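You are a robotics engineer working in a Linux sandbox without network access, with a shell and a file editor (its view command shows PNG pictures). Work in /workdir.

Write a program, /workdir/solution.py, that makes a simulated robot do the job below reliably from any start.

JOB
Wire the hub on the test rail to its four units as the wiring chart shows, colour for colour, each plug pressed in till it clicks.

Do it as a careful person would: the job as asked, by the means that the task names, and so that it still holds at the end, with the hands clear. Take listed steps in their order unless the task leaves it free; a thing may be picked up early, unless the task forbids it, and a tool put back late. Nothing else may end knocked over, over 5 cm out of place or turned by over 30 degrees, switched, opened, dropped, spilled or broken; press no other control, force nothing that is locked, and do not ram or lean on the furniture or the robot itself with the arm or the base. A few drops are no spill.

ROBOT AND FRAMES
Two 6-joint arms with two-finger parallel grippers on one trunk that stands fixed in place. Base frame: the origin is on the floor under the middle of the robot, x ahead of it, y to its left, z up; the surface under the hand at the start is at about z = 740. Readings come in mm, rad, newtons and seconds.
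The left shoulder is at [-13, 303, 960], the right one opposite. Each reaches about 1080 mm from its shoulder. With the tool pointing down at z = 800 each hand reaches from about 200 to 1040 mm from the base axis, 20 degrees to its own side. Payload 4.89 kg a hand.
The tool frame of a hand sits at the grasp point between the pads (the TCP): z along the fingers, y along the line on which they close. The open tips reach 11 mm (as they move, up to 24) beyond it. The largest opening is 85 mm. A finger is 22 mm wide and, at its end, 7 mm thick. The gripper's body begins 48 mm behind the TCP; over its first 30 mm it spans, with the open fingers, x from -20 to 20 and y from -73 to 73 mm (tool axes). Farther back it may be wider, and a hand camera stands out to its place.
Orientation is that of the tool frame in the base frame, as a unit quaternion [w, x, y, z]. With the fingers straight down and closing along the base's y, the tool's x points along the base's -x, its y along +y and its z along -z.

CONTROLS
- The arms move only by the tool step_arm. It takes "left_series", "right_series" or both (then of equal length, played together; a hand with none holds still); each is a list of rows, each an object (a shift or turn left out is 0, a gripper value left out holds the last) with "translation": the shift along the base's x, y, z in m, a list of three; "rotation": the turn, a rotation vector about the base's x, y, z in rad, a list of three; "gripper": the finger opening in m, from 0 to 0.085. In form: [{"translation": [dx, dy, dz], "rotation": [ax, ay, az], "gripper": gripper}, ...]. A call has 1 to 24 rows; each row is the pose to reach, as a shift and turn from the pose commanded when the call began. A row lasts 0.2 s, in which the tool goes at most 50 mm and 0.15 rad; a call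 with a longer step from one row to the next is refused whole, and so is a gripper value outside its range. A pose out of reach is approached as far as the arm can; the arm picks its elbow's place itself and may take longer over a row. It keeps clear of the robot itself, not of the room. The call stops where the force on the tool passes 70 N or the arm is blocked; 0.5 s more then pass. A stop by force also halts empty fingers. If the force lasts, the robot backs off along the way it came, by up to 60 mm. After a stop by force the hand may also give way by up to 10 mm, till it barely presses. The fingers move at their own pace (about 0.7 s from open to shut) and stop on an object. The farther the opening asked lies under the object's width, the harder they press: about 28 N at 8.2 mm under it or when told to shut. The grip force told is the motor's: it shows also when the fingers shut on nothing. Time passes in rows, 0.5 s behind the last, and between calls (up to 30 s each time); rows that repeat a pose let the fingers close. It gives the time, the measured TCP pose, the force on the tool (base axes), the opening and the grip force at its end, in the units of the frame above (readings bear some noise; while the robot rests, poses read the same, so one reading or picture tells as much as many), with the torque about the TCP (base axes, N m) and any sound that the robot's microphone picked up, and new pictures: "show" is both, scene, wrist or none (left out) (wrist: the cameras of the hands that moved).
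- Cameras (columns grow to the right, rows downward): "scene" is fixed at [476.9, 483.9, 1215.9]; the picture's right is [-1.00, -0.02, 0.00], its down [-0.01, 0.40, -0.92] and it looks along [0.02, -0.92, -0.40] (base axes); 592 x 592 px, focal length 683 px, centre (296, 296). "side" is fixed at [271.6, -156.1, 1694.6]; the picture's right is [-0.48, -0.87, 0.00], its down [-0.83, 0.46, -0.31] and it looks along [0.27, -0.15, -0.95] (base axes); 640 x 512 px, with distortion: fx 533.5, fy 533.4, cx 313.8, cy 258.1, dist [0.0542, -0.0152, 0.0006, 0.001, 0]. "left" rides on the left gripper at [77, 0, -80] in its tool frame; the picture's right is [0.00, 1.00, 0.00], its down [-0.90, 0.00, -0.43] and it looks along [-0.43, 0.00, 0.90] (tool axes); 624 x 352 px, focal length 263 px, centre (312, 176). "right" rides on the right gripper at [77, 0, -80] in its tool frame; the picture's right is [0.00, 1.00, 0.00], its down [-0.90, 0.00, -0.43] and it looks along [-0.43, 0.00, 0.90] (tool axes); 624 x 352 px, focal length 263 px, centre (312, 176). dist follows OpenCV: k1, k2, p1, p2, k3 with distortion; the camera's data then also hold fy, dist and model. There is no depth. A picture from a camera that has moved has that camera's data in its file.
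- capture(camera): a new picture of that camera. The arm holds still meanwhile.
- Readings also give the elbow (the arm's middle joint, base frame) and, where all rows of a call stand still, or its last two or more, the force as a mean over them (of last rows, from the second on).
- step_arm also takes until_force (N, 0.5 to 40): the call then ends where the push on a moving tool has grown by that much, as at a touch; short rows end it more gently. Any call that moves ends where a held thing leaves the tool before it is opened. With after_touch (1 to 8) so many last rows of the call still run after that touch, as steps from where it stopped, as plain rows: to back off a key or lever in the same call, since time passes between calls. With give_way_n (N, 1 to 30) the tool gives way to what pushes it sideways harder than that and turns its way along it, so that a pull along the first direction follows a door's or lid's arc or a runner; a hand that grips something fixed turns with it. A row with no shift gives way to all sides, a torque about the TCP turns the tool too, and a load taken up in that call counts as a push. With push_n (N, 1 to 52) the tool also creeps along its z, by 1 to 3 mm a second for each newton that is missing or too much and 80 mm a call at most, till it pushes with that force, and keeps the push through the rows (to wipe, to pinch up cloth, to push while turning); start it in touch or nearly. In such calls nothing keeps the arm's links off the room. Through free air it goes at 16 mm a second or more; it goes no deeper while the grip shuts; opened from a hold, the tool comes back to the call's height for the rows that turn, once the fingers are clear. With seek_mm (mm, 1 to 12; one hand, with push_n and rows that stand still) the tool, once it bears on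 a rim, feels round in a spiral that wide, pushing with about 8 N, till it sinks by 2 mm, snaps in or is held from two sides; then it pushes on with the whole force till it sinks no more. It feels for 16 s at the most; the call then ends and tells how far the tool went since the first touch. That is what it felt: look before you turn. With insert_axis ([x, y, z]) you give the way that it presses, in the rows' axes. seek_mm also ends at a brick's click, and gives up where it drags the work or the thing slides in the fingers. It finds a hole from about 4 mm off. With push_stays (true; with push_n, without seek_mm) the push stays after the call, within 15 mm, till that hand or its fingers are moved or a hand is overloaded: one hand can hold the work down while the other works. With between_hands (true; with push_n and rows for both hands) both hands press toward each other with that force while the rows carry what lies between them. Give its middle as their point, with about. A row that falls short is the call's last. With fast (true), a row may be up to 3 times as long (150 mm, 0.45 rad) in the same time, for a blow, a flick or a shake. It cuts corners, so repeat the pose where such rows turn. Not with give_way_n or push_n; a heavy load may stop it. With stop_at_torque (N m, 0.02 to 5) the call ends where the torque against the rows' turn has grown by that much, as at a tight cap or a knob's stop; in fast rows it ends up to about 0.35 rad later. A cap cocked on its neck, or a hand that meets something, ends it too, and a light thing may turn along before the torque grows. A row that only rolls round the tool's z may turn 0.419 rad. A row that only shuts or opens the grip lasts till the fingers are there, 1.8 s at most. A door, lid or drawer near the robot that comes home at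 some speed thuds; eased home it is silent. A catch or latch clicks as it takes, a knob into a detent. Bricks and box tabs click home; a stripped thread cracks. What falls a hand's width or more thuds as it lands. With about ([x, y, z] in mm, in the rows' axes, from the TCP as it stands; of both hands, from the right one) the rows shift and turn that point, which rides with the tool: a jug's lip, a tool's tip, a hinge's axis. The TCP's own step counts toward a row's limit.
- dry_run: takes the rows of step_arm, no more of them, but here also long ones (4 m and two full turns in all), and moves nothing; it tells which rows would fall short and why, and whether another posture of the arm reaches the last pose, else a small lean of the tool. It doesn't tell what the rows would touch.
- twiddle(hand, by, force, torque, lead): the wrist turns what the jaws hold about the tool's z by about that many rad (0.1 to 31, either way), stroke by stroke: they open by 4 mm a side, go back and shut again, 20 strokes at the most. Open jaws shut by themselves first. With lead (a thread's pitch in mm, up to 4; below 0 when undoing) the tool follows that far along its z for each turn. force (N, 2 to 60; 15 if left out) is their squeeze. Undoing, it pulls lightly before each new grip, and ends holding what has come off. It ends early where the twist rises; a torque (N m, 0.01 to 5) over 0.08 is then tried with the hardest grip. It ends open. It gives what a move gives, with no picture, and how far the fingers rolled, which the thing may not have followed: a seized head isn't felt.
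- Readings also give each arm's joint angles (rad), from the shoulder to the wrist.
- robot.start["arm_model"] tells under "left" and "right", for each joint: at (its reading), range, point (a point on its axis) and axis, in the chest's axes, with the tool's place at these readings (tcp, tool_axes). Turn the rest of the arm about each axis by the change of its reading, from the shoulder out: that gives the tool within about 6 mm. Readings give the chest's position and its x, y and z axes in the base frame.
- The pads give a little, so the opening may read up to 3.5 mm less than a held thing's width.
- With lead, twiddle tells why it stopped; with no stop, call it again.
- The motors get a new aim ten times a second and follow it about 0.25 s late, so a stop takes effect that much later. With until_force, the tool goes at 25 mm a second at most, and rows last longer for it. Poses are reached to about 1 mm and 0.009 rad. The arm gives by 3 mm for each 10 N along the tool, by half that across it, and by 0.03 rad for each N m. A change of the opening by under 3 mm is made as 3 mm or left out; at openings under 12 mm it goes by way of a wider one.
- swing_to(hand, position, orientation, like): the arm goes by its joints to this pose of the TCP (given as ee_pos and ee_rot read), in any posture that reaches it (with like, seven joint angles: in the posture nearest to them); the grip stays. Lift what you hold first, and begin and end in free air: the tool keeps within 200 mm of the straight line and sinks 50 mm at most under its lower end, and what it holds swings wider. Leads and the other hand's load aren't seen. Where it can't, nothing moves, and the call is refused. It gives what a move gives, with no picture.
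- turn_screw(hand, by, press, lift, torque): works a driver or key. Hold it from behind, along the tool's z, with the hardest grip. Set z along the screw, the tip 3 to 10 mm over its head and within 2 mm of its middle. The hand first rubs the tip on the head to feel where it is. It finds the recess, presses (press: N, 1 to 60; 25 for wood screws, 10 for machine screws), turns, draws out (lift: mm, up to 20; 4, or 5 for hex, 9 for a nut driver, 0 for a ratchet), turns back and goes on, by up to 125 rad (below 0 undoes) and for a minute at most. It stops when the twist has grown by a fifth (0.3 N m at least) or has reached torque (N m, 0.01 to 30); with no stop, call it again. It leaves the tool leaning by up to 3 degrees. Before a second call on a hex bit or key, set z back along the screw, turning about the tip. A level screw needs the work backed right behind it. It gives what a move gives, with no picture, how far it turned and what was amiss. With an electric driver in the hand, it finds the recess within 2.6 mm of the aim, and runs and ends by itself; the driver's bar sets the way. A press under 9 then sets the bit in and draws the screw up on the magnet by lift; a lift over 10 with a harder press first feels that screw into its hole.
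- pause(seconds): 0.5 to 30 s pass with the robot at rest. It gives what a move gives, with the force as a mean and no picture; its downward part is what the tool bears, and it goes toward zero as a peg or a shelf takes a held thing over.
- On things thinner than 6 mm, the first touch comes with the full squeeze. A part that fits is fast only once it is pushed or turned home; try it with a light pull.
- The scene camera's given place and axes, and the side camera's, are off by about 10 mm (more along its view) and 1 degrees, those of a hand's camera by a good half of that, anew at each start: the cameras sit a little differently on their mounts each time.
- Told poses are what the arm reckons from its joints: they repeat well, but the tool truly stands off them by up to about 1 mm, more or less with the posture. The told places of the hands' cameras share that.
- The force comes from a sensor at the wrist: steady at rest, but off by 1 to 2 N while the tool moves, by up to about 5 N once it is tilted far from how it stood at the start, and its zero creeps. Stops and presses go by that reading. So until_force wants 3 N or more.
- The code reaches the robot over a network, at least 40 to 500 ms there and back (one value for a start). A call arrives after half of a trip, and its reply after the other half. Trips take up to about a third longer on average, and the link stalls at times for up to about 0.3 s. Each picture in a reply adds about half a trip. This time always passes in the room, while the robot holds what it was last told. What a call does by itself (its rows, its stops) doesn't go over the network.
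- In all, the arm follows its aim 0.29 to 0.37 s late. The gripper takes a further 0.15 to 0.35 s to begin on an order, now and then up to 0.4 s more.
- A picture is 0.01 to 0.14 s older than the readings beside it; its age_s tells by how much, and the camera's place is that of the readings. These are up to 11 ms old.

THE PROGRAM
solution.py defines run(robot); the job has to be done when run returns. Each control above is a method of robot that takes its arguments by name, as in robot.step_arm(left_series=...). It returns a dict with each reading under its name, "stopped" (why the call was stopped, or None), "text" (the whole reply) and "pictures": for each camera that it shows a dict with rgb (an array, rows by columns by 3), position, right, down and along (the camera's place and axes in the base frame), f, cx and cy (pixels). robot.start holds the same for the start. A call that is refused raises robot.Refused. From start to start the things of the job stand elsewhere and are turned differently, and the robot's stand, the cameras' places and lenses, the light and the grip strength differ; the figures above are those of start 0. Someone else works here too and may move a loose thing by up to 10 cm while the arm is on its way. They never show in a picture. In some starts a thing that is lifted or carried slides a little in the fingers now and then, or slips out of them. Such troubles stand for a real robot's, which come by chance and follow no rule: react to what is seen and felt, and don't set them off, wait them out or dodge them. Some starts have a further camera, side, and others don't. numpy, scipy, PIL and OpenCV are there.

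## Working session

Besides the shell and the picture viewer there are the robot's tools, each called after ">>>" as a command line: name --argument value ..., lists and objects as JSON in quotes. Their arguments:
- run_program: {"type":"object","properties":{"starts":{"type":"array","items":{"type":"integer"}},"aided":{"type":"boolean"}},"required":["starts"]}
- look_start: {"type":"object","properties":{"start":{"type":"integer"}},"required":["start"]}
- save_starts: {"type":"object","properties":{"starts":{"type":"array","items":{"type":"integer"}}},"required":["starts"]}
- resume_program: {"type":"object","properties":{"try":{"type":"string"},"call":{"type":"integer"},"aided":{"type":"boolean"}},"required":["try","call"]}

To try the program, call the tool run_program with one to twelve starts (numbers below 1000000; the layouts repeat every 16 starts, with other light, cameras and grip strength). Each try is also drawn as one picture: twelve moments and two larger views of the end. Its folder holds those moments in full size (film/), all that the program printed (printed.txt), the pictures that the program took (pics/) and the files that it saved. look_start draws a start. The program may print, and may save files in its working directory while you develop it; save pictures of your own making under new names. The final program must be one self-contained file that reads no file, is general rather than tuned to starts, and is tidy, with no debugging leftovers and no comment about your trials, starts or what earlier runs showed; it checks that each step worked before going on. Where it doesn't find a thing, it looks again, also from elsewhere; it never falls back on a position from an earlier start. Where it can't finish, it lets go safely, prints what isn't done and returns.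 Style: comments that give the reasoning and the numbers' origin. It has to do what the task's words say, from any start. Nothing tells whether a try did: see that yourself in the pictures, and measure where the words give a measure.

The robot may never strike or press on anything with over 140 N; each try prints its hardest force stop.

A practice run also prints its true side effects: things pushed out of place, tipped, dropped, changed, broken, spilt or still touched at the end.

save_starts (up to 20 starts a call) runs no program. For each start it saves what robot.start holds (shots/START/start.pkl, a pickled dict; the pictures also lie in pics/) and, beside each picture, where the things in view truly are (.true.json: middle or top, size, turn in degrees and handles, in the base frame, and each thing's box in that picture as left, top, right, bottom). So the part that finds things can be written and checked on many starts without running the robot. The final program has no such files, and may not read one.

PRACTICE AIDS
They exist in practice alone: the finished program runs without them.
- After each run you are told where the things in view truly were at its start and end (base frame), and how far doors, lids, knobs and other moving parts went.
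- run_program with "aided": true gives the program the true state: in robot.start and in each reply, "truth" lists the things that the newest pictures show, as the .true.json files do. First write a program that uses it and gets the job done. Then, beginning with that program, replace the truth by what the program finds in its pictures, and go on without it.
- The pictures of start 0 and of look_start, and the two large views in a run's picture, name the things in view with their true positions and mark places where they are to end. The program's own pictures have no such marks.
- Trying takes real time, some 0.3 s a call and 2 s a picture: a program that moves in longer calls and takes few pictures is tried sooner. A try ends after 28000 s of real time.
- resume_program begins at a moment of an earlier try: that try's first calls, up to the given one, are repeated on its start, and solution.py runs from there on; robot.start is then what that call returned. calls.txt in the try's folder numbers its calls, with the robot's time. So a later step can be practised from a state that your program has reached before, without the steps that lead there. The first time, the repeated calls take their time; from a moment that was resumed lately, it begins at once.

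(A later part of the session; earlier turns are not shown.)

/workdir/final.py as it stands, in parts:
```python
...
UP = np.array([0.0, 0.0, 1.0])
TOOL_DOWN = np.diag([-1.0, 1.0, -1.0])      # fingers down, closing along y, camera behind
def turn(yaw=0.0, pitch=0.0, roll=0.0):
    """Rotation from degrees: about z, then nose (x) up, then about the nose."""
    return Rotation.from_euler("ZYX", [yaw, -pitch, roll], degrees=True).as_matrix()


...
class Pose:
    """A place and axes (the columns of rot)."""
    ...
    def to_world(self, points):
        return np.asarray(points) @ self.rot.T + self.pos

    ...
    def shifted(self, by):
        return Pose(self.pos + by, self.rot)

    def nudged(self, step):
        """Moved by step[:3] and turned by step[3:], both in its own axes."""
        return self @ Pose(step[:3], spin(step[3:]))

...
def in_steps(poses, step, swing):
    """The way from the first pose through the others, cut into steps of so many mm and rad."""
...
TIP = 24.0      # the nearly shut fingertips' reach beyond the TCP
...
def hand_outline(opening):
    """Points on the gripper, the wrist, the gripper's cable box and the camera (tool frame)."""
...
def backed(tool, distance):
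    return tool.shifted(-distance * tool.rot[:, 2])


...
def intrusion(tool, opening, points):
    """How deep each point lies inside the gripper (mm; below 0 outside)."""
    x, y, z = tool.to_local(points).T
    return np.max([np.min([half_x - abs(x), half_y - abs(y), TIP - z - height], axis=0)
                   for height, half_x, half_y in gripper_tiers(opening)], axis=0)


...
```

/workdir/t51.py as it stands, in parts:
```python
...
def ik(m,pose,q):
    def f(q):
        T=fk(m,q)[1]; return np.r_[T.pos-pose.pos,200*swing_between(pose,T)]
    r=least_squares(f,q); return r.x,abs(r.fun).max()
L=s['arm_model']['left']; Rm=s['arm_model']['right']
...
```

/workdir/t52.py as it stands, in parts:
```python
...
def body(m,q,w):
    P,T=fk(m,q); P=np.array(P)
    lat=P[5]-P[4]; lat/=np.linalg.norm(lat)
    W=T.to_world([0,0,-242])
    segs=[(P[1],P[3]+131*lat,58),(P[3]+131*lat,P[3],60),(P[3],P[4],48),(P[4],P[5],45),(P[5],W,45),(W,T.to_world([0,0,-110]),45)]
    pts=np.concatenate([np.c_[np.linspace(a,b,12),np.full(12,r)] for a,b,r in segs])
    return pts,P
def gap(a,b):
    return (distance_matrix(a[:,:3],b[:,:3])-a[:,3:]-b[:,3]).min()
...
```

>>> run_program --starts '[6,102,182,198,214,230,246,262]' --aided true

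```text
start 6: the program ran to its end; ended at 1074 s after 443 calls; force stops 0; side effects: none; picture: runs/045_start6/film.png
truly, at the start (base frame, mm): red signal lead middle [549.0, -304.0, 744.0]; red lead plug middle [640.0, -308.0, 745.0], turned -110.0 degrees; red lead plug middle [636.0, -357.0, 745.0], turned -111.0 degrees; yellow signal lead middle [497.0, -68.0, 743.0]; yellow lead plug middle [594.0, -61.0, 745.0], turned -100.0 degrees; yellow lead plug middle [585.0, -108.0, 745.0], turned -100.0 degrees; green signal lead middle [455.0, -440.0, 743.0]; green lead plug middle [535.0, -387.0, 745.0], turned -71.0 degrees; green lead plug middle [551.0, -432.0, 745.0], turned -71.0 degrees; blue signal lead middle [532.0, -246.0, 746.0]; blue lead plug middle [623.0, -235.0, 746.0], turned -93.0 degrees; blue lead plug middle [595.0, -187.0, 749.0], turned 172.0 degrees; tail servo middle [587.0, 78.0, 762.0], turned 0.0 degrees; tail servo middle [587.0, 130.0, 762.0], turned 0.0 degrees; servo arm middle [487.0, 181.0, 759.0], turned -90.0 degrees; thumb nut middle [487.0, 235.0, 764.0], turned -90.0 degrees
truly, at the end (base frame, mm): red signal lead middle [604.0, -154.0, 771.0]; red lead plug middle [679.0, -252.0, 793.0], turned -91.0 degrees; red lead plug middle [679.0, -65.0, 794.0], turned -88.0 degrees; yellow signal lead middle [607.0, -218.0, 778.0]; yellow lead plug middle [679.0, -286.0, 794.0], turned -91.0 degrees; yellow lead plug middle [679.0, -145.0, 794.0], turned -89.0 degrees; green signal lead middle [596.0, -306.0, 781.0]; green lead plug middle [679.0, -219.0, 794.0], turned -90.0 degrees; green lead plug middle [679.0, -394.0, 794.0], turned -92.0 degrees; blue signal lead middle [593.0, -392.0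, 787.0]; blue lead plug middle [679.0, -321.0, 794.0], turned -90.0 degrees; blue lead plug middle [679.0, -475.0, 794.0], turned 89.0 degrees; wiring chart middle [852.0, -311.0, 873.0], turned -93.0 degrees; servo arm middle [487.0, 289.0, 759.0], turned -90.0 degrees; thumb nut middle [487.0, 235.0, 764.0], turned -90.0 degrees; clamp bar middle [487.0, 385.0, 746.0], turned -90.0 degrees

start 102: the program ran to its end; ended at 3905 s after 1460 calls; force stops 0; side effects: none; picture: runs/045_start102/film.png
truly, at the start (base frame, mm): red signal lead middle [549.0, -304.0, 744.0]; red lead plug middle [640.0, -308.0, 745.0], turned -110.0 degrees; red lead plug middle [636.0, -357.0, 745.0], turned -111.0 degrees; yellow signal lead middle [497.0, -68.0, 743.0]; yellow lead plug middle [594.0, -61.0, 745.0], turned -100.0 degrees; yellow lead plug middle [585.0, -108.0, 745.0], turned -100.0 degrees; green signal lead middle [455.0, -440.0, 743.0]; green lead plug middle [535.0, -387.0, 745.0], turned -71.0 degrees; green lead plug middle [551.0, -432.0, 745.0], turned -71.0 degrees; blue signal lead middle [532.0, -246.0, 746.0]; blue lead plug middle [623.0, -235.0, 746.0], turned -93.0 degrees; blue lead plug middle [595.0, -187.0, 749.0], turned 172.0 degrees; tail servo middle [587.0, 78.0, 762.0], turned 0.0 degrees; tail servo middle [587.0, 130.0, 762.0], turned 0.0 degrees; servo arm middle [487.0, 181.0, 759.0], turned -90.0 degrees; thumb nut middle [487.0, 235.0, 764.0], turned -90.0 degrees
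truly, at the end (base frame, mm): red signal lead middle [603.0, -163.0, 779.0]; red lead plug middle [679.0, -65.0, 794.0], turned -88.0 degrees; red lead plug middle [679.0, -252.0, 794.0], turned -91.0 degrees; yellow signal lead middle [609.0, -222.0, 782.0]; yellow lead plug middle [679.0, -286.0, 794.0], turned -95.0 degrees; yellow lead plug middle [679.0, -145.0, 794.0], turned -88.0 degrees; green signal lead middle [601.0, -300.0, 770.0]; green lead plug middle [679.0, -219.0, 794.0], turned -90.0 degrees; green lead plug middle [679.0, -394.0, 794.0], turned -92.0 degrees; blue signal lead middle [534.0, -469.0, 767.0]; blue lead plug middle [480.0, -371.0, 748.0], turned 48.0 degrees; blue lead plug middle [679.0, -475.0, 794.0], turned 89.0 degrees; servo arm middle [487.0, 289.0, 759.0], turned -90.0 degrees; thumb nut middle [487.0, 235.0, 764.0], turned -90.0 degrees; clamp bar middle [487.0, 385.0, 746.0], turned -90.0 degrees; peg strip middle [487.0, 235.0, 749.0], turned -90.0 degrees
Not done: no way was found to go on - still empty: HUB 4

start 182: the program ran to its end; ended at 2849 s after 1164 calls; force stops 0; side effects: none; picture: runs/045_start182/film.png
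truly, at the start (base frame, mm): red signal lead middle [549.0, -304.0, 744.0]; red lead plug middle [640.0, -308.0, 745.0], turned -110.0 degrees; red lead plug middle [636.0, -357.0, 745.0], turned -111.0 degrees; yellow signal lead middle [497.0, -68.0, 743.0]; yellow lead plug middle [594.0, -61.0, 745.0], turned -100.0 degrees; yellow lead plug middle [585.0, -108.0, 745.0], turned -100.0 degrees; green signal lead middle [455.0, -440.0, 743.0]; green lead plug middle [535.0, -387.0, 745.0], turned -71.0 degrees; green lead plug middle [551.0, -432.0, 745.0], turned -71.0 degrees; blue signal lead middle [532.0, -246.0, 746.0]; blue lead plug middle [623.0, -235.0, 746.0], turned -93.0 degrees; blue lead plug middle [595.0, -187.0, 749.0], turned 172.0 degrees; tail servo middle [587.0, 78.0, 762.0], turned 0.0 degrees; tail servo middle [587.0, 130.0, 762.0], turned 0.0 degrees; servo arm middle [487.0, 181.0, 759.0], turned -90.0 degrees; thumb nut middle [487.0, 235.0, 764.0], turned -90.0 degrees
truly, at the end (base frame, mm): red signal lead middle [602.0, -162.0, 769.0]; red lead plug middle [679.0, -253.0, 793.0], turned 90.0 degrees; red lead plug middle [679.0, -65.0, 794.0], turned 91.0 degrees; yellow signal lead middle [599.0, -231.0, 771.0]; yellow lead plug middle [678.0, -146.0, 794.0], turned -84.0 degrees; yellow lead plug middle [679.0, -287.0, 794.0], turned -89.0 degrees; green signal lead middle [579.0, -302.0, 771.0]; green lead plug middle [679.0, -394.0, 794.0], turned 86.0 degrees; green lead plug middle [614.0, -168.0, 746.0], turned 143.0 degrees; blue signal lead middle [512.0, -281.0, 762.0]; blue lead plug middle [535.0, -323.0, 752.0], turned -91.0 degrees; blue lead plug middle [579.0, -259.0, 750.0], turned -47.0 degrees; wiring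 chart middle [852.0, -311.0, 873.0], turned -93.0 degrees; servo arm middle [487.0, 289.0, 759.0], turned -90.0 degrees; thumb nut middle [487.0, 235.0, 764.0], turned -90.0 degrees; clamp bar middle [487.0, 385.0, 746.0], turned -90.0 degrees
Not done: no way was found to go on - still empty: HUB 4, TELEMETRY

start 198: the program ran to its end; ended at 2512 s after 1017 calls; force stops 0; side effects: none; picture: runs/045_start198/film.png
truly, at the start (base frame, mm): red signal lead middle [549.0, -304.0, 744.0]; red lead plug middle [640.0, -308.0, 745.0], turned -110.0 degrees; red lead plug middle [636.0, -357.0, 745.0], turned -111.0 degrees; yellow signal lead middle [497.0, -68.0, 743.0]; yellow lead plug middle [594.0, -61.0, 745.0], turned -100.0 degrees; yellow lead plug middle [585.0, -108.0, 745.0], turned -100.0 degrees; green signal lead middle [455.0, -440.0, 743.0]; green lead plug middle [535.0, -387.0, 745.0], turned -71.0 degrees; green lead plug middle [551.0, -432.0, 745.0], turned -71.0 degrees; blue signal lead middle [532.0, -246.0, 746.0]; blue lead plug middle [623.0, -235.0, 746.0], turned -93.0 degrees; blue lead plug middle [595.0, -187.0, 749.0], turned 172.0 degrees; tail servo middle [587.0, 78.0, 762.0], turned 0.0 degrees; tail servo middle [587.0, 130.0, 762.0], turned 0.0 degrees; servo arm middle [487.0, 181.0, 759.0], turned -90.0 degrees; thumb nut middle [487.0, 235.0, 764.0], turned -90.0 degrees
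truly, at the end (base frame, mm): red signal lead middle [617.0, -149.0, 776.0]; red lead plug middle [678.0, -252.0, 794.0], turned -95.0 degrees; red lead plug middle [678.0, -66.0, 794.0], turned -83.0 degrees; yellow signal lead middle [605.0, -219.0, 782.0]; yellow lead plug middle [679.0, -286.0, 794.0], turned -91.0 degrees; yellow lead plug middle [679.0, -145.0, 794.0], turned -87.0 degrees; green signal lead middle [597.0, -306.0, 777.0]; green lead plug middle [679.0, -219.0, 794.0], turned -89.0 degrees; green lead plug middle [679.0, -395.0, 794.0], turned -91.0 degrees; blue signal lead middle [608.0, -407.0, 788.0]; blue lead plug middle [679.0, -475.0, 794.0], turned 91.0 degrees; blue lead plug middle [679.0, -321.0, 794.0], turned -90.0 degrees; wiring chart middle [852.0, -311.0, 873.0], turned -93.0 degrees; servo arm middle [487.0, 289.0, 759.0], turned -90.0 degrees; thumb nut middle [487.0, 235.0, 764.0], turned -90.0 degrees; clamp bar middle [487.0, 385.0, 746.0], turned -90.0 degrees

start 214: the program ran to its end; ended at 1142 s after 471 calls; force stops 0; side effects: none; picture: runs/045_start214/film.png
truly, at the start (base frame, mm): red signal lead middle [549.0, -304.0, 744.0]; red lead plug middle [640.0, -308.0, 745.0], turned -110.0 degrees; red lead plug middle [636.0, -357.0, 745.0], turned -111.0 degrees; yellow signal lead middle [497.0, -68.0, 743.0]; yellow lead plug middle [594.0, -61.0, 745.0], turned -100.0 degrees; yellow lead plug middle [585.0, -108.0, 745.0], turned -100.0 degrees; green signal lead middle [455.0, -440.0, 743.0]; green lead plug middle [535.0, -387.0, 745.0], turned -71.0 degrees; green lead plug middle [551.0, -432.0, 745.0], turned -71.0 degrees; blue signal lead middle [532.0,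 -246.0, 746.0]; blue lead plug middle [623.0, -235.0, 746.0], turned -93.0 degrees; blue lead plug middle [595.0, -187.0, 749.0], turned 172.0 degrees; tail servo middle [587.0, 78.0, 762.0], turned 0.0 degrees; tail servo middle [587.0, 130.0, 762.0], turned 0.0 degrees; servo arm middle [487.0, 181.0, 759.0], turned -90.0 degrees
truly, at the end (base frame, mm): red signal lead middle [605.0, -156.0, 775.0]; red lead plug middle [679.0, -252.0, 794.0], turned -95.0 degrees; red lead plug middle [678.0, -66.0, 794.0], turned -86.0 degrees; yellow signal lead middle [609.0, -219.0, 774.0]; yellow lead plug middle [679.0, -286.0, 794.0], turned -93.0 degrees; yellow lead plug middle [679.0, -146.0, 794.0], turned -86.0 degrees; green signal lead middle [597.0, -303.0, 777.0]; green lead plug middle [679.0, -219.0, 794.0], turned -89.0 degrees; green lead plug middle [678.0, -394.0, 794.0], turned -96.0 degrees; blue signal lead middle [593.0, -397.0, 778.0]; blue lead plug middle [679.0, -321.0, 794.0], turned -90.0 degrees; blue lead plug middle [679.0, -475.0, 794.0], turned 90.0 degrees; servo arm middle [487.0, 289.0, 759.0], turned -90.0 degrees; thumb nut middle [487.0, 235.0, 764.0], turned -90.0 degrees; clamp bar middle [487.0, 385.0, 746.0], turned -90.0 degrees; peg strip middle [487.0, 235.0, 749.0], turned -90.0 degrees

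start 230: the program ran to its end; ended at 1212 s after 509 calls; force stops 0; side effects: none; picture: runs/045_start230/film.png
truly, at the start (base frame, mm): red signal lead middle [549.0, -304.0, 744.0]; red lead plug middle [640.0, -308.0, 745.0], turned -110.0 degrees; red lead plug middle [636.0, -357.0, 745.0], turned -111.0 degrees; yellow signal lead middle [497.0, -68.0, 743.0]; yellow lead plug middle [594.0, -61.0, 745.0], turned -100.0 degrees; yellow lead plug middle [585.0, -108.0, 745.0], turned -100.0 degrees; green signal lead middle [455.0, -440.0, 743.0]; green lead plug middle [535.0, -387.0, 745.0], turned -71.0 degrees; green lead plug middle [551.0, -432.0, 745.0], turned -71.0 degrees; blue signal lead middle [532.0, -246.0, 746.0]; blue lead plug middle [623.0, -235.0, 746.0], turned -93.0 degrees; blue lead plug middle [595.0, -187.0, 749.0], turned 172.0 degrees; tail servo middle [587.0, 78.0, 762.0], turned 0.0 degrees; tail servo middle [587.0, 130.0, 762.0], turned 0.0 degrees; servo arm middle [487.0, 181.0, 759.0], turned -90.0 degrees; thumb nut middle [487.0, 235.0, 764.0], turned -90.0 degrees
truly, at the end (base frame, mm): red signal lead middle [606.0, -154.0, 774.0]; red lead plug middle [679.0, -252.0, 794.0], turned -93.0 degrees; red lead plug middle [678.0, -65.0, 794.0], turned -88.0 degrees; yellow signal lead middle [609.0, -221.0, 773.0]; yellow lead plug middle [679.0, -287.0, 794.0], turned -91.0 degrees; yellow lead plug middle [678.0, -146.0, 794.0], turned -85.0 degrees; green signal lead middle [597.0, -310.0, 779.0]; green lead plug middle [679.0, -219.0, 794.0], turned -89.0 degrees; green lead plug middle [679.0, -395.0, 794.0], turned -90.0 degrees; blue signal lead middle [593.0, -398.0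, 779.0]; blue lead plug middle [679.0, -321.0, 795.0], turned -90.0 degrees; blue lead plug middle [679.0, -475.0, 794.0], turned 90.0 degrees; wiring chart middle [852.0, -311.0, 873.0], turned -93.0 degrees; servo arm middle [487.0, 289.0, 759.0], turned -90.0 degrees; thumb nut middle [487.0, 235.0, 764.0], turned -90.0 degrees; clamp bar middle [487.0, 385.0, 746.0], turned -90.0 degrees

start 246: the program ran to its end; ended at 1087 s after 447 calls; force stops 0; side effects: none; picture: runs/045_start246/film.png
truly, at the start (base frame, mm): red signal lead middle [549.0, -304.0, 744.0]; red lead plug middle [640.0, -308.0, 745.0], turned -110.0 degrees; red lead plug middle [636.0, -357.0, 745.0], turned -111.0 degrees; yellow signal lead middle [497.0, -68.0, 743.0]; yellow lead plug middle [594.0, -61.0, 745.0], turned -100.0 degrees; yellow lead plug middle [585.0, -108.0, 745.0], turned -100.0 degrees; green signal lead middle [455.0, -440.0, 743.0]; green lead plug middle [535.0, -387.0, 745.0], turned -71.0 degrees; green lead plug middle [551.0, -432.0, 745.0], turned -71.0 degrees; blue signal lead middle [532.0, -246.0, 746.0]; blue lead plug middle [623.0, -235.0, 746.0], turned -93.0 degrees; blue lead plug middle [595.0, -187.0, 749.0], turned 172.0 degrees; tail servo middle [587.0, 78.0, 762.0], turned 0.0 degrees; tail servo middle [587.0, 130.0, 762.0], turned 0.0 degrees; servo arm middle [487.0, 181.0, 759.0], turned -90.0 degrees; thumb nut middle [487.0, 235.0, 764.0], turned -90.0 degrees
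truly, at the end (base frame, mm): red signal lead middle [606.0, -151.0, 772.0]; red lead plug middle [679.0, -252.0, 794.0], turned -92.0 degrees; red lead plug middle [679.0, -65.0, 794.0], turned -89.0 degrees; yellow signal lead middle [607.0, -216.0, 779.0]; yellow lead plug middle [678.0, -286.0, 794.0], turned -95.0 degrees; yellow lead plug middle [679.0, -145.0, 794.0], turned -90.0 degrees; green signal lead middle [596.0, -308.0, 781.0]; green lead plug middle [679.0, -219.0, 794.0], turned -87.0 degrees; green lead plug middle [679.0, -395.0, 794.0], turned -90.0 degrees; blue signal lead middle [592.0, -393.0, 786.0]; blue lead plug middle [678.0, -321.0, 794.0], turned -90.0 degrees; blue lead plug middle [679.0, -475.0, 794.0], turned 89.0 degrees; wiring chart middle [852.0, -311.0, 873.0], turned -93.0 degrees; servo arm middle [487.0, 289.0, 759.0], turned -90.0 degrees; thumb nut middle [487.0, 235.0, 764.0], turned -90.0 degrees; clamp bar middle [487.0, 385.0, 746.0], turned -90.0 degrees

start 262: the program ran to its end; ended at 1335 s after 516 calls; force stops 0; side effects: none; picture: runs/045_start262/film.png
truly, at the start (base frame, mm): red signal lead middle [549.0, -304.0, 744.0]; red lead plug middle [640.0, -308.0, 745.0], turned -110.0 degrees; red lead plug middle [636.0, -357.0, 745.0], turned -111.0 degrees; yellow signal lead middle [497.0, -68.0, 743.0]; yellow lead plug middle [594.0, -61.0, 745.0], turned -100.0 degrees; yellow lead plug middle [585.0, -108.0, 745.0], turned -100.0 degrees; green signal lead middle [455.0, -440.0, 743.0]; green lead plug middle [535.0, -387.0, 745.0], turned -71.0 degrees; green lead plug middle [551.0, -432.0, 745.0], turned -71.0 degrees; blue signal lead middle [532.0,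 -246.0, 746.0]; blue lead plug middle [623.0, -235.0, 746.0], turned -93.0 degrees; blue lead plug middle [595.0, -187.0, 749.0], turned 172.0 degrees; tail servo middle [587.0, 78.0, 762.0], turned 0.0 degrees; tail servo middle [587.0, 130.0, 762.0], turned 0.0 degrees; servo arm middle [487.0, 181.0, 759.0], turned -90.0 degrees; thumb nut middle [487.0, 235.0, 764.0], turned -90.0 degrees
truly, at the end (base frame, mm): red signal lead middle [607.0, -156.0, 775.0]; red lead plug middle [677.0, -250.0, 793.0], turned -101.0 degrees; red lead plug middle [677.0, -68.0, 794.0], turned -76.0 degrees; yellow signal lead middle [592.0, -216.0, 776.0]; yellow lead plug middle [679.0, -145.0, 794.0], turned -90.0 degrees; yellow lead plug middle [679.0, -286.0, 794.0], turned -92.0 degrees; green signal lead middle [597.0, -309.0, 777.0]; green lead plug middle [679.0, -220.0, 794.0], turned -86.0 degrees; green lead plug middle [679.0, -395.0, 794.0], turned -91.0 degrees; blue signal lead middle [595.0, -398.0, 774.0]; blue lead plug middle [679.0, -321.0, 794.0], turned -89.0 degrees; blue lead plug middle [679.0, -475.0, 794.0], turned 90.0 degrees; wiring chart middle [852.0, -311.0, 873.0], turned -93.0 degrees; servo arm middle [487.0, 289.0, 759.0], turned -90.0 degrees; thumb nut middle [487.0, 235.0, 764.0], turned -90.0 degrees; clamp bar middle [487.0, 385.0, 746.0], turned -90.0 degrees
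```

```bash
cd /workdir; python sm.py 045 | cut -c1-1000
```

```text
045_start102 d d d d y>AIR! y>H3! r>H2! d r>REC! d POP LOST free:r free:r POP LOST g>H1! d g>COM! d Er>H2 regrip take_over[pick] r>REC!19 free:r r>H2(2.7)xxxxxx! free:b Eb>TEL regrip take_over Eb>TEL(2.8) regrip take_over! free:b Eb>H4 regrip take_over free:b Eb>H4 regrip take_over free:b Eb>H4 regrip take_over free:b Eb>H4 regrip free:b Eb>H4 regrip lay_anew POP LOST b>TEL[carry] free:b b>TEL! Eb>H4 regrip take_over free:b Eb>H4 regrip take_over free:b Eb>H4 regrip take_over free:b Eb>H4 regrip take_overxxxxxxx free:b 2083
045_start182 d d d d y>AIR! y>H3! g>H1! g>COM! Eb>TEL(3.0) regrip take_over d r>REC! d r>H2 POPx! LOST free:y~ free:y~ lay_anew POP LOST y>H3! y>AIR! free:b free:b lay_anew free:b d free:b Eb>TEL(6.5)[pick] Eb>TEL(7.9)[pick] lay_anew free:b free:b Eb>TEL(6.6) regrip take_over d POP LOST d POP LOST free:g free:g y>H3[pick] Eg>H1(4.8)[pick] free:g~ lay_anew POP LOST y>H3! g>H1! free:g g>COM! d Eb>TEL(7.1) regrip take_over b>H4(8.8)[pick] lay_anew[pick] lay_anew POP[pick] 1655
045_start198 d d d d r>H2! d r>REC! d g>H1! g>COM! y>AIR! y>H3! free:b free:b Eb>H4(3.8) regrip take_over b>H4! free:b free:b free:b free:b free:b lay_anew POP LOST Eb>TEL(2.7) regrip take_over d free:b free:b Eb>H4 regrip take_over b>H4! free:b~ free:b~ lay_anew POP LOST b>TELxxxxxx[line] free:b Eb>TEL regrip take_over! b>H4! 1376
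045_start214 d d d d y>AIR! y>H3! r>H2! d r>REC! d g>H1! g>COM! Eb>TEL(3.3) regrip take_over! free:b b>H4[pick] b>H4x! 634.
045_start230 d d d d y>AIR! y>H3! r>H2! d r>REC! d POP LOST Er>REC regrip take_over! g>H1! g>COM! free:b Eb>TEL regrip take_over! b>H4! 700.
045_start246 d d d d y>AIR! y>H3! r>H2! d r>RECx! d g>H1! g>COM! Eb>TEL regrip take_over! free:b b>H4! 618.
045_start262 d d d d r>H2! d r>REC! d g>H1! g>COMx! y>AIR! free:y~ free:y~ lay_anew POP LOST Eb>TEL regrip take_over! b>H4! y>H3! y>AIR! 789.
045_start6 d d d d y>AIR! y>H3! r>H2! d r>REC! d g>H1! g>COM! Eb>TEL regrip take_over! free:b b>H4! 608.
```

```bash
cd /workdir && rm -rf keep/src_045 && cp -r src keep/src_045 && cp final.py keep/final_045.py && python - <<'E'
s=open('/workdir/t51.py').read().split("for railx")[0]; print(s)
s=open('/workdir/t50.py').read(); print(s[:1500])
E
cat src/e_leads.py | sed -n 1,60p; sed -n 1,108p src/f_fit.py | grep -n "PLUG_PARTS" | head -3
```

```text
from off import *
s=pickle.load(open('shots/6/start.pkl','rb'))
def fk(m,q):
    T=Pose([0,0,960],np.eye(3)); pts=[]
    for a,p,ax,v in zip(m['at'],m['point'],m['axis'],q):
        pts.append(T.to_world(p))
        R=spin(np.array(ax)*(v-a)); T=T@Pose(np.array(p)-R@p,R)
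    return pts,T@Pose(m['tcp'],np.array(m['tool_axes']).T)
def ik(m,pose,q):
    def f(q):
        T=fk(m,q)[1]; return np.r_[T.pos-pose.pos,200*swing_between(pose,T)]
    r=least_squares(f,q); return r.x,abs(r.fun).max()
L=s['arm_model']['left']; Rm=s['arm_model']['right']

from off import *
import sys
R=recs('037_start166')
rows=[]
for first,guess in [(36,(-197.9,75.3,11)),(104,(-180.6,120.6,10)),(154,(-198.7,218.1,9.4))]:
    looks=[Look(view_rec(r)) for r in R[first:first+7]]
    rail=R[first][2]
    for r in R[first:first+7]:
        for t in r[6] or []:
            if t['name']=='blue lead plug' and np.linalg.norm(rail.to_local(t['centre'])-guess)<9: T=t
    print({k:T[k] for k in T if k not in('box','name')}, rail.to_local(T['centre']).round(1))
    cable=find_cable(looks,'blue')
    for lk,rough in find_plugs(looks,'blue',cable):
        if np.linalg.norm(rough.pos-guess)>12: continue
        near=nearest_looks(looks,rough,4)
        print('rough',lk,rough.pos.round(1),angles(rough.rot).round())
        res=[]
        for roll in (0,30,60,90,-60,-30):
            p,m=fit_plug(near,'blue',[rough@Pose(np.zeros(3),turn(roll=roll))],rough,np.array([5,5,5,3,.5,.5]))
            print(roll,p.pos.round(1),angles(p.rot).round(),'%.5f'%m); res.append(p)
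        rows.append(np.hstack([overlay(l.view,res[k],scale=6,half=20) for k in (0,3) for l in near[:3]]))
cv2.imwrite('v/a.png',np.vstack(rows))



# ---------------------------------------------------------------------------------------------
# Finding cables and plugs. From here on all places are in the rail's frame.
# ---------------------------------------------------------------------------------------------

# The leads' colours as multiples of the bench's, which takes out the light and the colour cast.
PAINT = {"red": (1.12, 0.33, 0.31), "yellow": (1.30, 1.00, 0.33),
         "green": (0.34, 0.85, 0.46), "blue": (0.34, 0.56, 1.13)}
WHITE = (1.58, 1.47, 1.48)
WORK_AREA = np.array([[-385.0, -325.0], [6.0, 312.0]])      # the free bench before the rail

# A plug, from its body's middle, x toward the nose: (from x, to x, half width, half height) of
# the cable's sleeve, the coloured boot, the white body and the white nose.
PLUG_PARTS = np.array([[-21.0, -14.0, 2.2, 2.2], [-14.0, -8.0, 5.1, 3.1],
                       [-8.0, 8.0, 7.4, 5.0], [8.0, 15.0, 5.1, 2.5]])
TIP = 24.0      # the nearly shut fingertips' reach beyond the TCP


def box_corners(low, high):
    return np.array(list(itertools.product(*zip(low, high))), float)


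PLUG_CORNERS = np.concatenate([box_corners((a, -y, -z), (b, y, z)) for a, b, y, z in PLUG_PARTS])


def gripper_tiers(opening):
    """The gripper as tiers that widen upward: (height above the tips, half x, half y)."""
    half = opening / 2
    return [(0, 11, half + 7), (6, 11, half + 13), (18, 13.5, half + 13), (30, 13.5, half + 18),
            (39, 20, half + 32), (55, 20, half + 47), (88, 40, 62)]


def chroma(rgb):
    """A colour's departure from grey, whatever its brightness (damped in the dark)."""
    rgb = np.asarray(rgb, np.float32)
    mean = rgb.mean(axis=-1, keepdims=True)
    return (rgb - mean) / (mean + 0.08)


def tint_maps(light):
    """For each lead, how much of its colour each pixel holds."""
    seen = chroma(cv2.GaussianBlur(light, (0, 0), 0.6))
    strength = np.linalg.norm(seen, axis=-1) + 1e-6
    maps = {}
    for colour, paint in PAINT.items():
        full = chroma(paint)
        hue_match = seen @ full / (strength * np.linalg.norm(full))
        # Red and yellow, the nearest pair, are 45 degrees of hue apart: cut off at about 20.
        right_hue = np.clip((hue_match - 0.9) / 0.06, 0, 1)
        maps[colour] = np.clip(strength / np.linalg.norm(full), 0, 1) * right_hue
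    return maps


class Look:
    """A view with maps of where it shows each lead's colour and a plug's white. A map has two
    layers: the share seen (0 to 1), and whether the pixel can tell anything at all."""

    def __init__(self, view):
        self.view, self.project, self.eye = view, view.project, view.camera.pos
11:    for part, (back, front, half_y, half_z) in enumerate(PLUG_PARTS):
31:    for part in np.argsort(np.maximum(PLUG_PARTS[:, 0] - eye[0], eye[0] - PLUG_PARTS[:, 1])):
```

```bash
cd /workdir && cat > t62.py <<'E'
exec(open('t52.py').read().split("def rate")[0])
print(np.degrees(L['range']).round().tolist())
def left_pose(plug,roll):
    # fingers along -x of the plug, closing along y, camera up
    rot=turn(roll=roll)@np.array([[0,0,-1],[0,1,0],[1,0,0.]])
    return plug@Pose([9.5+TIP,0,0],rot)
def follow(m,q,poses):
    Q=[];e=0
    for p in in_steps(poses,40,0.15):
        q,er=ik(m,p,q); Q.append(q); e=max(e,er)
    return np.array(Q),e
q0=ik(L,Pose([420,330,1120],TOOL_DOWN),np.array(L['at'],float))[0]
qr0=np.radians([0,20,0,80,80,90,0])
for railx in (686,786):
  rail=Pose([railx,-270,740],np.eye(3))
  for y in (0,120):
   for yaw,pitch in [(90,0),(120,0),(135,0),(90,20),(120,20),(135,20),(120,30)]:
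    plug=rail@Pose([-130,y,110],turn(yaw,pitch))
    out=[]
    for sgn in (90,-90):
        a=left_pose(plug,0); b=left_pose(plug,sgn)
        Q,e=follow(L,q0,[Pose([420,330,1120],TOOL_DOWN),backed(a,100).shifted(60*UP),backed(a,40),a,b,backed(b,60),backed(b,100).shifted(60*UP),Pose([420,330,1120],TOOL_DOWN)])
        r=plug@Pose([-6,0,18],TOOL_DOWN); qr,er=ik(Rm,r,qr0); br=body(Rm,qr,0)[0]
        B=[body(L,q,0)[0] for q in Q]
        out.append('%+d: e%.0f gap%d z%d jump%d q5[%d,%d] q6[%d,%d]'%(sgn,max(e,er),min(gap(b_,br) for b_ in B),min((b_[:,2]-b_[:,3]).min() for b_ in B)-740,np.degrees(abs(np.diff(Q,axis=0)).max()),*np.degrees([Q[:,5].min(),Q[:,5].max(),Q[:,6].min(),Q[:,6].max()])))
    print(railx,y,yaw,pitch,*out)
E
time python t62.py | tail -40
```

```text
[[-170.0, 170.0], [-95.0, 112.0], [0.0, 0.0], [2.0, 164.0], [-66.0, 273.0], [-170.0, 170.0], [-175.0, 175.0]]
686 0 90 0 +90: e0 gap106 z-38 jump50 q5[-90,85] q6[0,280] -90: e0 gap106 z-37 jump50 q5[11,89] q6[-7,179]
686 0 120 0 +90: e0 gap106 z-38 jump28 q5[26,103] q6[0,352] -90: e0 gap106 z-37 jump28 q5[26,89] q6[-7,179]
686 0 135 0 +90: e0 gap106 z-38 jump368 q5[33,118] q6[0,713] -90: e0 gap106 z-37 jump25 q5[33,90] q6[-7,179]
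686 0 90 20 +90: e0 gap106 z75 jump24 q5[21,89] q6[-7,238] -90: e0 gap106 z76 jump20 q5[27,89] q6[-7,148]
686 0 120 20 +90: e0 gap106 z63 jump17 q5[42,97] q6[1,352] -90: e0 gap106 z63 jump17 q5[42,89] q6[-7,172]
686 0 135 20 +90: e0 gap106 z62 jump16 q5[48,109] q6[1,352] -90: e0 gap106 z62 jump16 q5[48,90] q6[-7,180]
686 0 120 30 +90: e0 gap106 z114 jump14 q5[50,95] q6[2,352] -90: e0 gap106 z114 jump14 q5[50,89] q6[-7,169]
686 120 90 0 +90: e0 gap106 z-38 jump100 q5[-90,85] q6[-1,280] -90: e0 gap106 z-37 jump100 q5[5,89] q6[-8,179]
686 120 120 0 +90: e0 gap106 z-38 jump36 q5[19,96] q6[-1,352] -90: e0 gap106 z-37 jump36 q5[19,89] q6[-7,179]
686 120 135 0 +90: e0 gap106 z-38 jump30 q5[26,110] q6[-1,352] -90: e0 gap106 z-37 jump30 q5[26,89] q6[-7,179]
686 120 90 20 +90: e0 gap106 z89 jump25 q5[20,90] q6[-7,224] -90: e0 gap106 z89 jump25 q5[21,89] q6[-7,134]
686 120 120 20 +90: e0 gap106 z64 jump19 q5[36,93] q6[0,352] -90: e0 gap106 z64 jump19 q5[36,89] q6[-7,167]
686 120 135 20 +90: e0 gap106 z62 jump18 q5[43,102] q6[0,352] -90: e0 gap106 z62 jump19 q5[43,89] q6[-7,176]
686 120 120 30 +90: e0 gap106 z116 jump15 q5[45,92] q6[1,352] -90: e0 gap106 z116 jump15 q5[45,89] q6[-7,163]
786 0 90 0 +90: e0 gap106 z-38 jump107 q5[1,90] q6[-7,269] -90: e0 gap106 z-37 jump50 q5[10,89] q6[-7,179]
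786 0 120 0 +90: e0 gap106 z-38 jump25 q5[25,100] q6[0,352] -90: e0 gap106 z-37 jump25 q5[25,89] q6[-7,179]
786 0 135 0 +90: e0 gap106 z-38 jump22 q5[32,113] q6[0,353] -90: e0 gap106 z-37 jump22 q5[32,89] q6[-7,179]
786 0 90 20 +90: e0 gap106 z79 jump23 q5[21,89] q6[-7,234] -90: e0 gap106 z80 jump20 q5[26,89] q6[-7,144]
786 0 120 20 +90: e0 gap106 z63 jump15 q5[41,96] q6[1,352] -90: e0 gap106 z63 jump15 q5[41,89] q6[-7,170]
786 0 135 20 +90: e0 gap106 z62 jump15 q5[47,105] q6[1,352] -90: e0 gap106 z62 jump15 q5[47,89] q6[-7,177]
786 0 120 30 +90: e0 gap106 z115 jump14 q5[49,94] q6[2,352] -90: e0 gap106 z115 jump14 q5[49,89] q6[-7,166]
786 120 90 0 +90: e0 gap106 z65 jump91 q5[-14,90] q6[-7,93] -90: e0 gap106 z64 jump91 q5[-89,85] q6[-187,72]
786 120 120 0 +90: e0 gap106 z-38 jump31 q5[19,95] q6[-1,352] -90: e0 gap106 z-37 jump31 q5[19,89] q6[-7,179]
786 120 135 0 +90: e0 gap106 z-38 jump26 q5[26,106] q6[-1,352] -90: e0 gap106 z-37 jump26 q5[26,89] q6[-7,179]
786 120 90 20 +90: e0 gap106 z95 jump24 q5[20,90] q6[-7,220] -90: e0 gap106 z95 jump22 q5[21,89] q6[-7,130]
786 120 120 20 +90: e0 gap106 z65 jump17 q5[36,92] q6[0,352] -90: e0 gap106 z65 jump17 q5[36,89] q6[-7,165]
786 120 135 20 +90: e0 gap106 z62 jump16 q5[42,100] q6[0,352] -90: e0 gap106 z62 jump16 q5[42,89] q6[-7,174]
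786 120 120 30 +90: e0 gap106 z118 jump14 q5[45,92] q6[1,352] -90: e0 gap106 z118 jump14 q5[45,89] q6[-7,160]
real	1m22.863s
user	1m22.161s
sys	0m0.119s
```

```bash
cd /workdir && cat > t62.py <<'E'
exec(open('t52.py').read().split("def rate")[0])
REST=Pose([420,330,1120],TOOL_DOWN)
def follow(m,q,poses):
    Q=[];e=0;P=in_steps(poses,40,0.15)
    for p in P:
        q,er=ik(m,p,q); Q.append(q); e=max(e,er)
    return np.array(Q),e,P
q0=ik(L,REST,np.array(L['at'],float))[0]
qr0=np.radians([0,20,0,80,80,90,0])
for railx in (686,786):
  rail=Pose([railx,-270,740],np.eye(3))
  for y in (20,220):
   for yaw,pitch in [(75,30),(90,30),(100,30)]:
    plug=rail@Pose([-170,y,110],turn(yaw,pitch))
    a=plug@Pose([9.5+TIP,0,0],turn(180,90)@TOOL_DOWN); b=a.nudged([0,0,0,0,0,-np.pi/2])
    Q,e,P=follow(L,q0,[REST,backed(a,100),a,b,backed(b,60),REST])
    r=plug@Pose([-6.5,0,-8]-TIP*(turn(pitch=2)@TOOL_DOWN)[:,2],turn(pitch=2)@TOOL_DOWN)
    Qr,er,_=follow(Rm,qr0,[rail@Pose([-200,50,100],TOOL_DOWN),r]); br=body(Rm,Qr[-1],0)[0]
    B=[body(L,q,0)[0] for q in Q]
    hh=max(max(intrusion(r,30,p.to_world(hand_outline(16))).max(),intrusion(p,16,r.to_world(hand_outline(30))).max()) for p in P)
    print(railx,y,yaw,pitch,'e%.0f gap%d z%d zr%d handz%d hh%.1f jump%d q5[%d,%d] q6[%d,%d]'%(max(e,er),min(gap(b_,br) for b_ in B),min((b_[:,2]-b_[:,3]).min() for b_ in B)-740,(br[:,2]-br[:,3]).min()-740,min(p.to_world(hand_outline(16))[:,2].min() for p in P)-740,hh,np.degrees(abs(np.diff(Q,axis=0)).max()),*np.degrees([Q[:,5].min(),Q[:,5].max(),Q[:,6].min(),Q[:,6].max()])),'cam',b.rot[:,0].round(1),'R',np.degrees(Qr[-1]).round(), 'Ry',int((br[:,1]-br[:,3]).min()+270))
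E
time python t62.py | tail -40
```

```text
686 20 75 30 e0 gap109 z136 zr162 handz67 hh-3.1 jump8 q5[30,89] q6[-77,26] cam [-1.   0.3 -0. ] R [-14.   9.   0. 135. 144.  58. -89.] Ry -264
686 20 90 30 e0 gap109 z133 zr162 handz67 hh-3.1 jump9 q5[37,89] q6[-48,50] cam [-1.  0. -0.] R [ -14.   11.    0.  128.  131.   59. -106.] Ry -270
686 20 100 30 e0 gap109 z123 zr162 handz67 hh-3.1 jump10 q5[45,89] q6[-33,62] cam [-1.  -0.2 -0. ] R [ -13.   13.   -0.  124.  123.   61. -116.] Ry -271
686 220 75 30 e0 gap109 z136 zr162 handz67 hh-3.1 jump10 q5[30,89] q6[-114,-7] cam [-1.   0.3 -0. ] R [ 13.  20.   0. 126. 162.  62. -58.] Ry -171
686 220 90 30 e0 gap109 z136 zr162 handz67 hh-3.1 jump12 q5[30,89] q6[-87,22] cam [-1.  0. -0.] R [ 11.  20.   0. 121. 148.  59. -77.] Ry -174
686 220 100 30 e0 gap109 z136 zr162 handz67 hh-3.1 jump17 q5[32,89] q6[-66,40] cam [-1.  -0.2 -0. ] R [ 11.  21.  -0. 117. 139.  58. -89.] Ry -173
786 20 75 30 e0 gap109 z136 zr162 handz67 hh-3.1 jump8 q5[30,89] q6[-82,19] cam [-1.   0.3 -0. ] R [-11.  20.  -0. 119. 142.  58. -86.] Ry -270
786 20 90 30 e0 gap109 z136 zr162 handz67 hh-3.1 jump8 q5[35,89] q6[-53,45] cam [-1.  0. -0.] R [ -11.   22.    0.  112.  128.   59. -103.] Ry -276
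786 20 100 30 e0 gap109 z126 zr162 handz67 hh-3.1 jump8 q5[42,89] q6[-38,58] cam [-1.  -0.2 -0. ] R [ -10.   24.   -0.  107.  119.   60. -114.] Ry -275
786 220 75 30 e0 gap109 z136 zr162 handz67 hh-3.1 jump11 q5[30,89] q6[-114,-7] cam [-1.   0.3 -0. ] R [ 10.  28.  -0. 111. 154.  61. -61.] Ry -166
786 220 90 30 e0 gap109 z136 zr162 handz67 hh-3.1 jump9 q5[30,89] q6[-87,18] cam [-1.  0. -0.] R [  9.  29.   0. 105. 140.  58. -79.] Ry -169
786 220 100 30 e0 gap109 z136 zr162 handz67 hh-3.1 jump12 q5[32,89] q6[-67,37] cam [-1.  -0.2 -0. ] R [  9.  31.   0. 101. 131.  58. -91.] Ry -168
real	0m17.396s
user	0m17.287s
sys	0m0.070s
```

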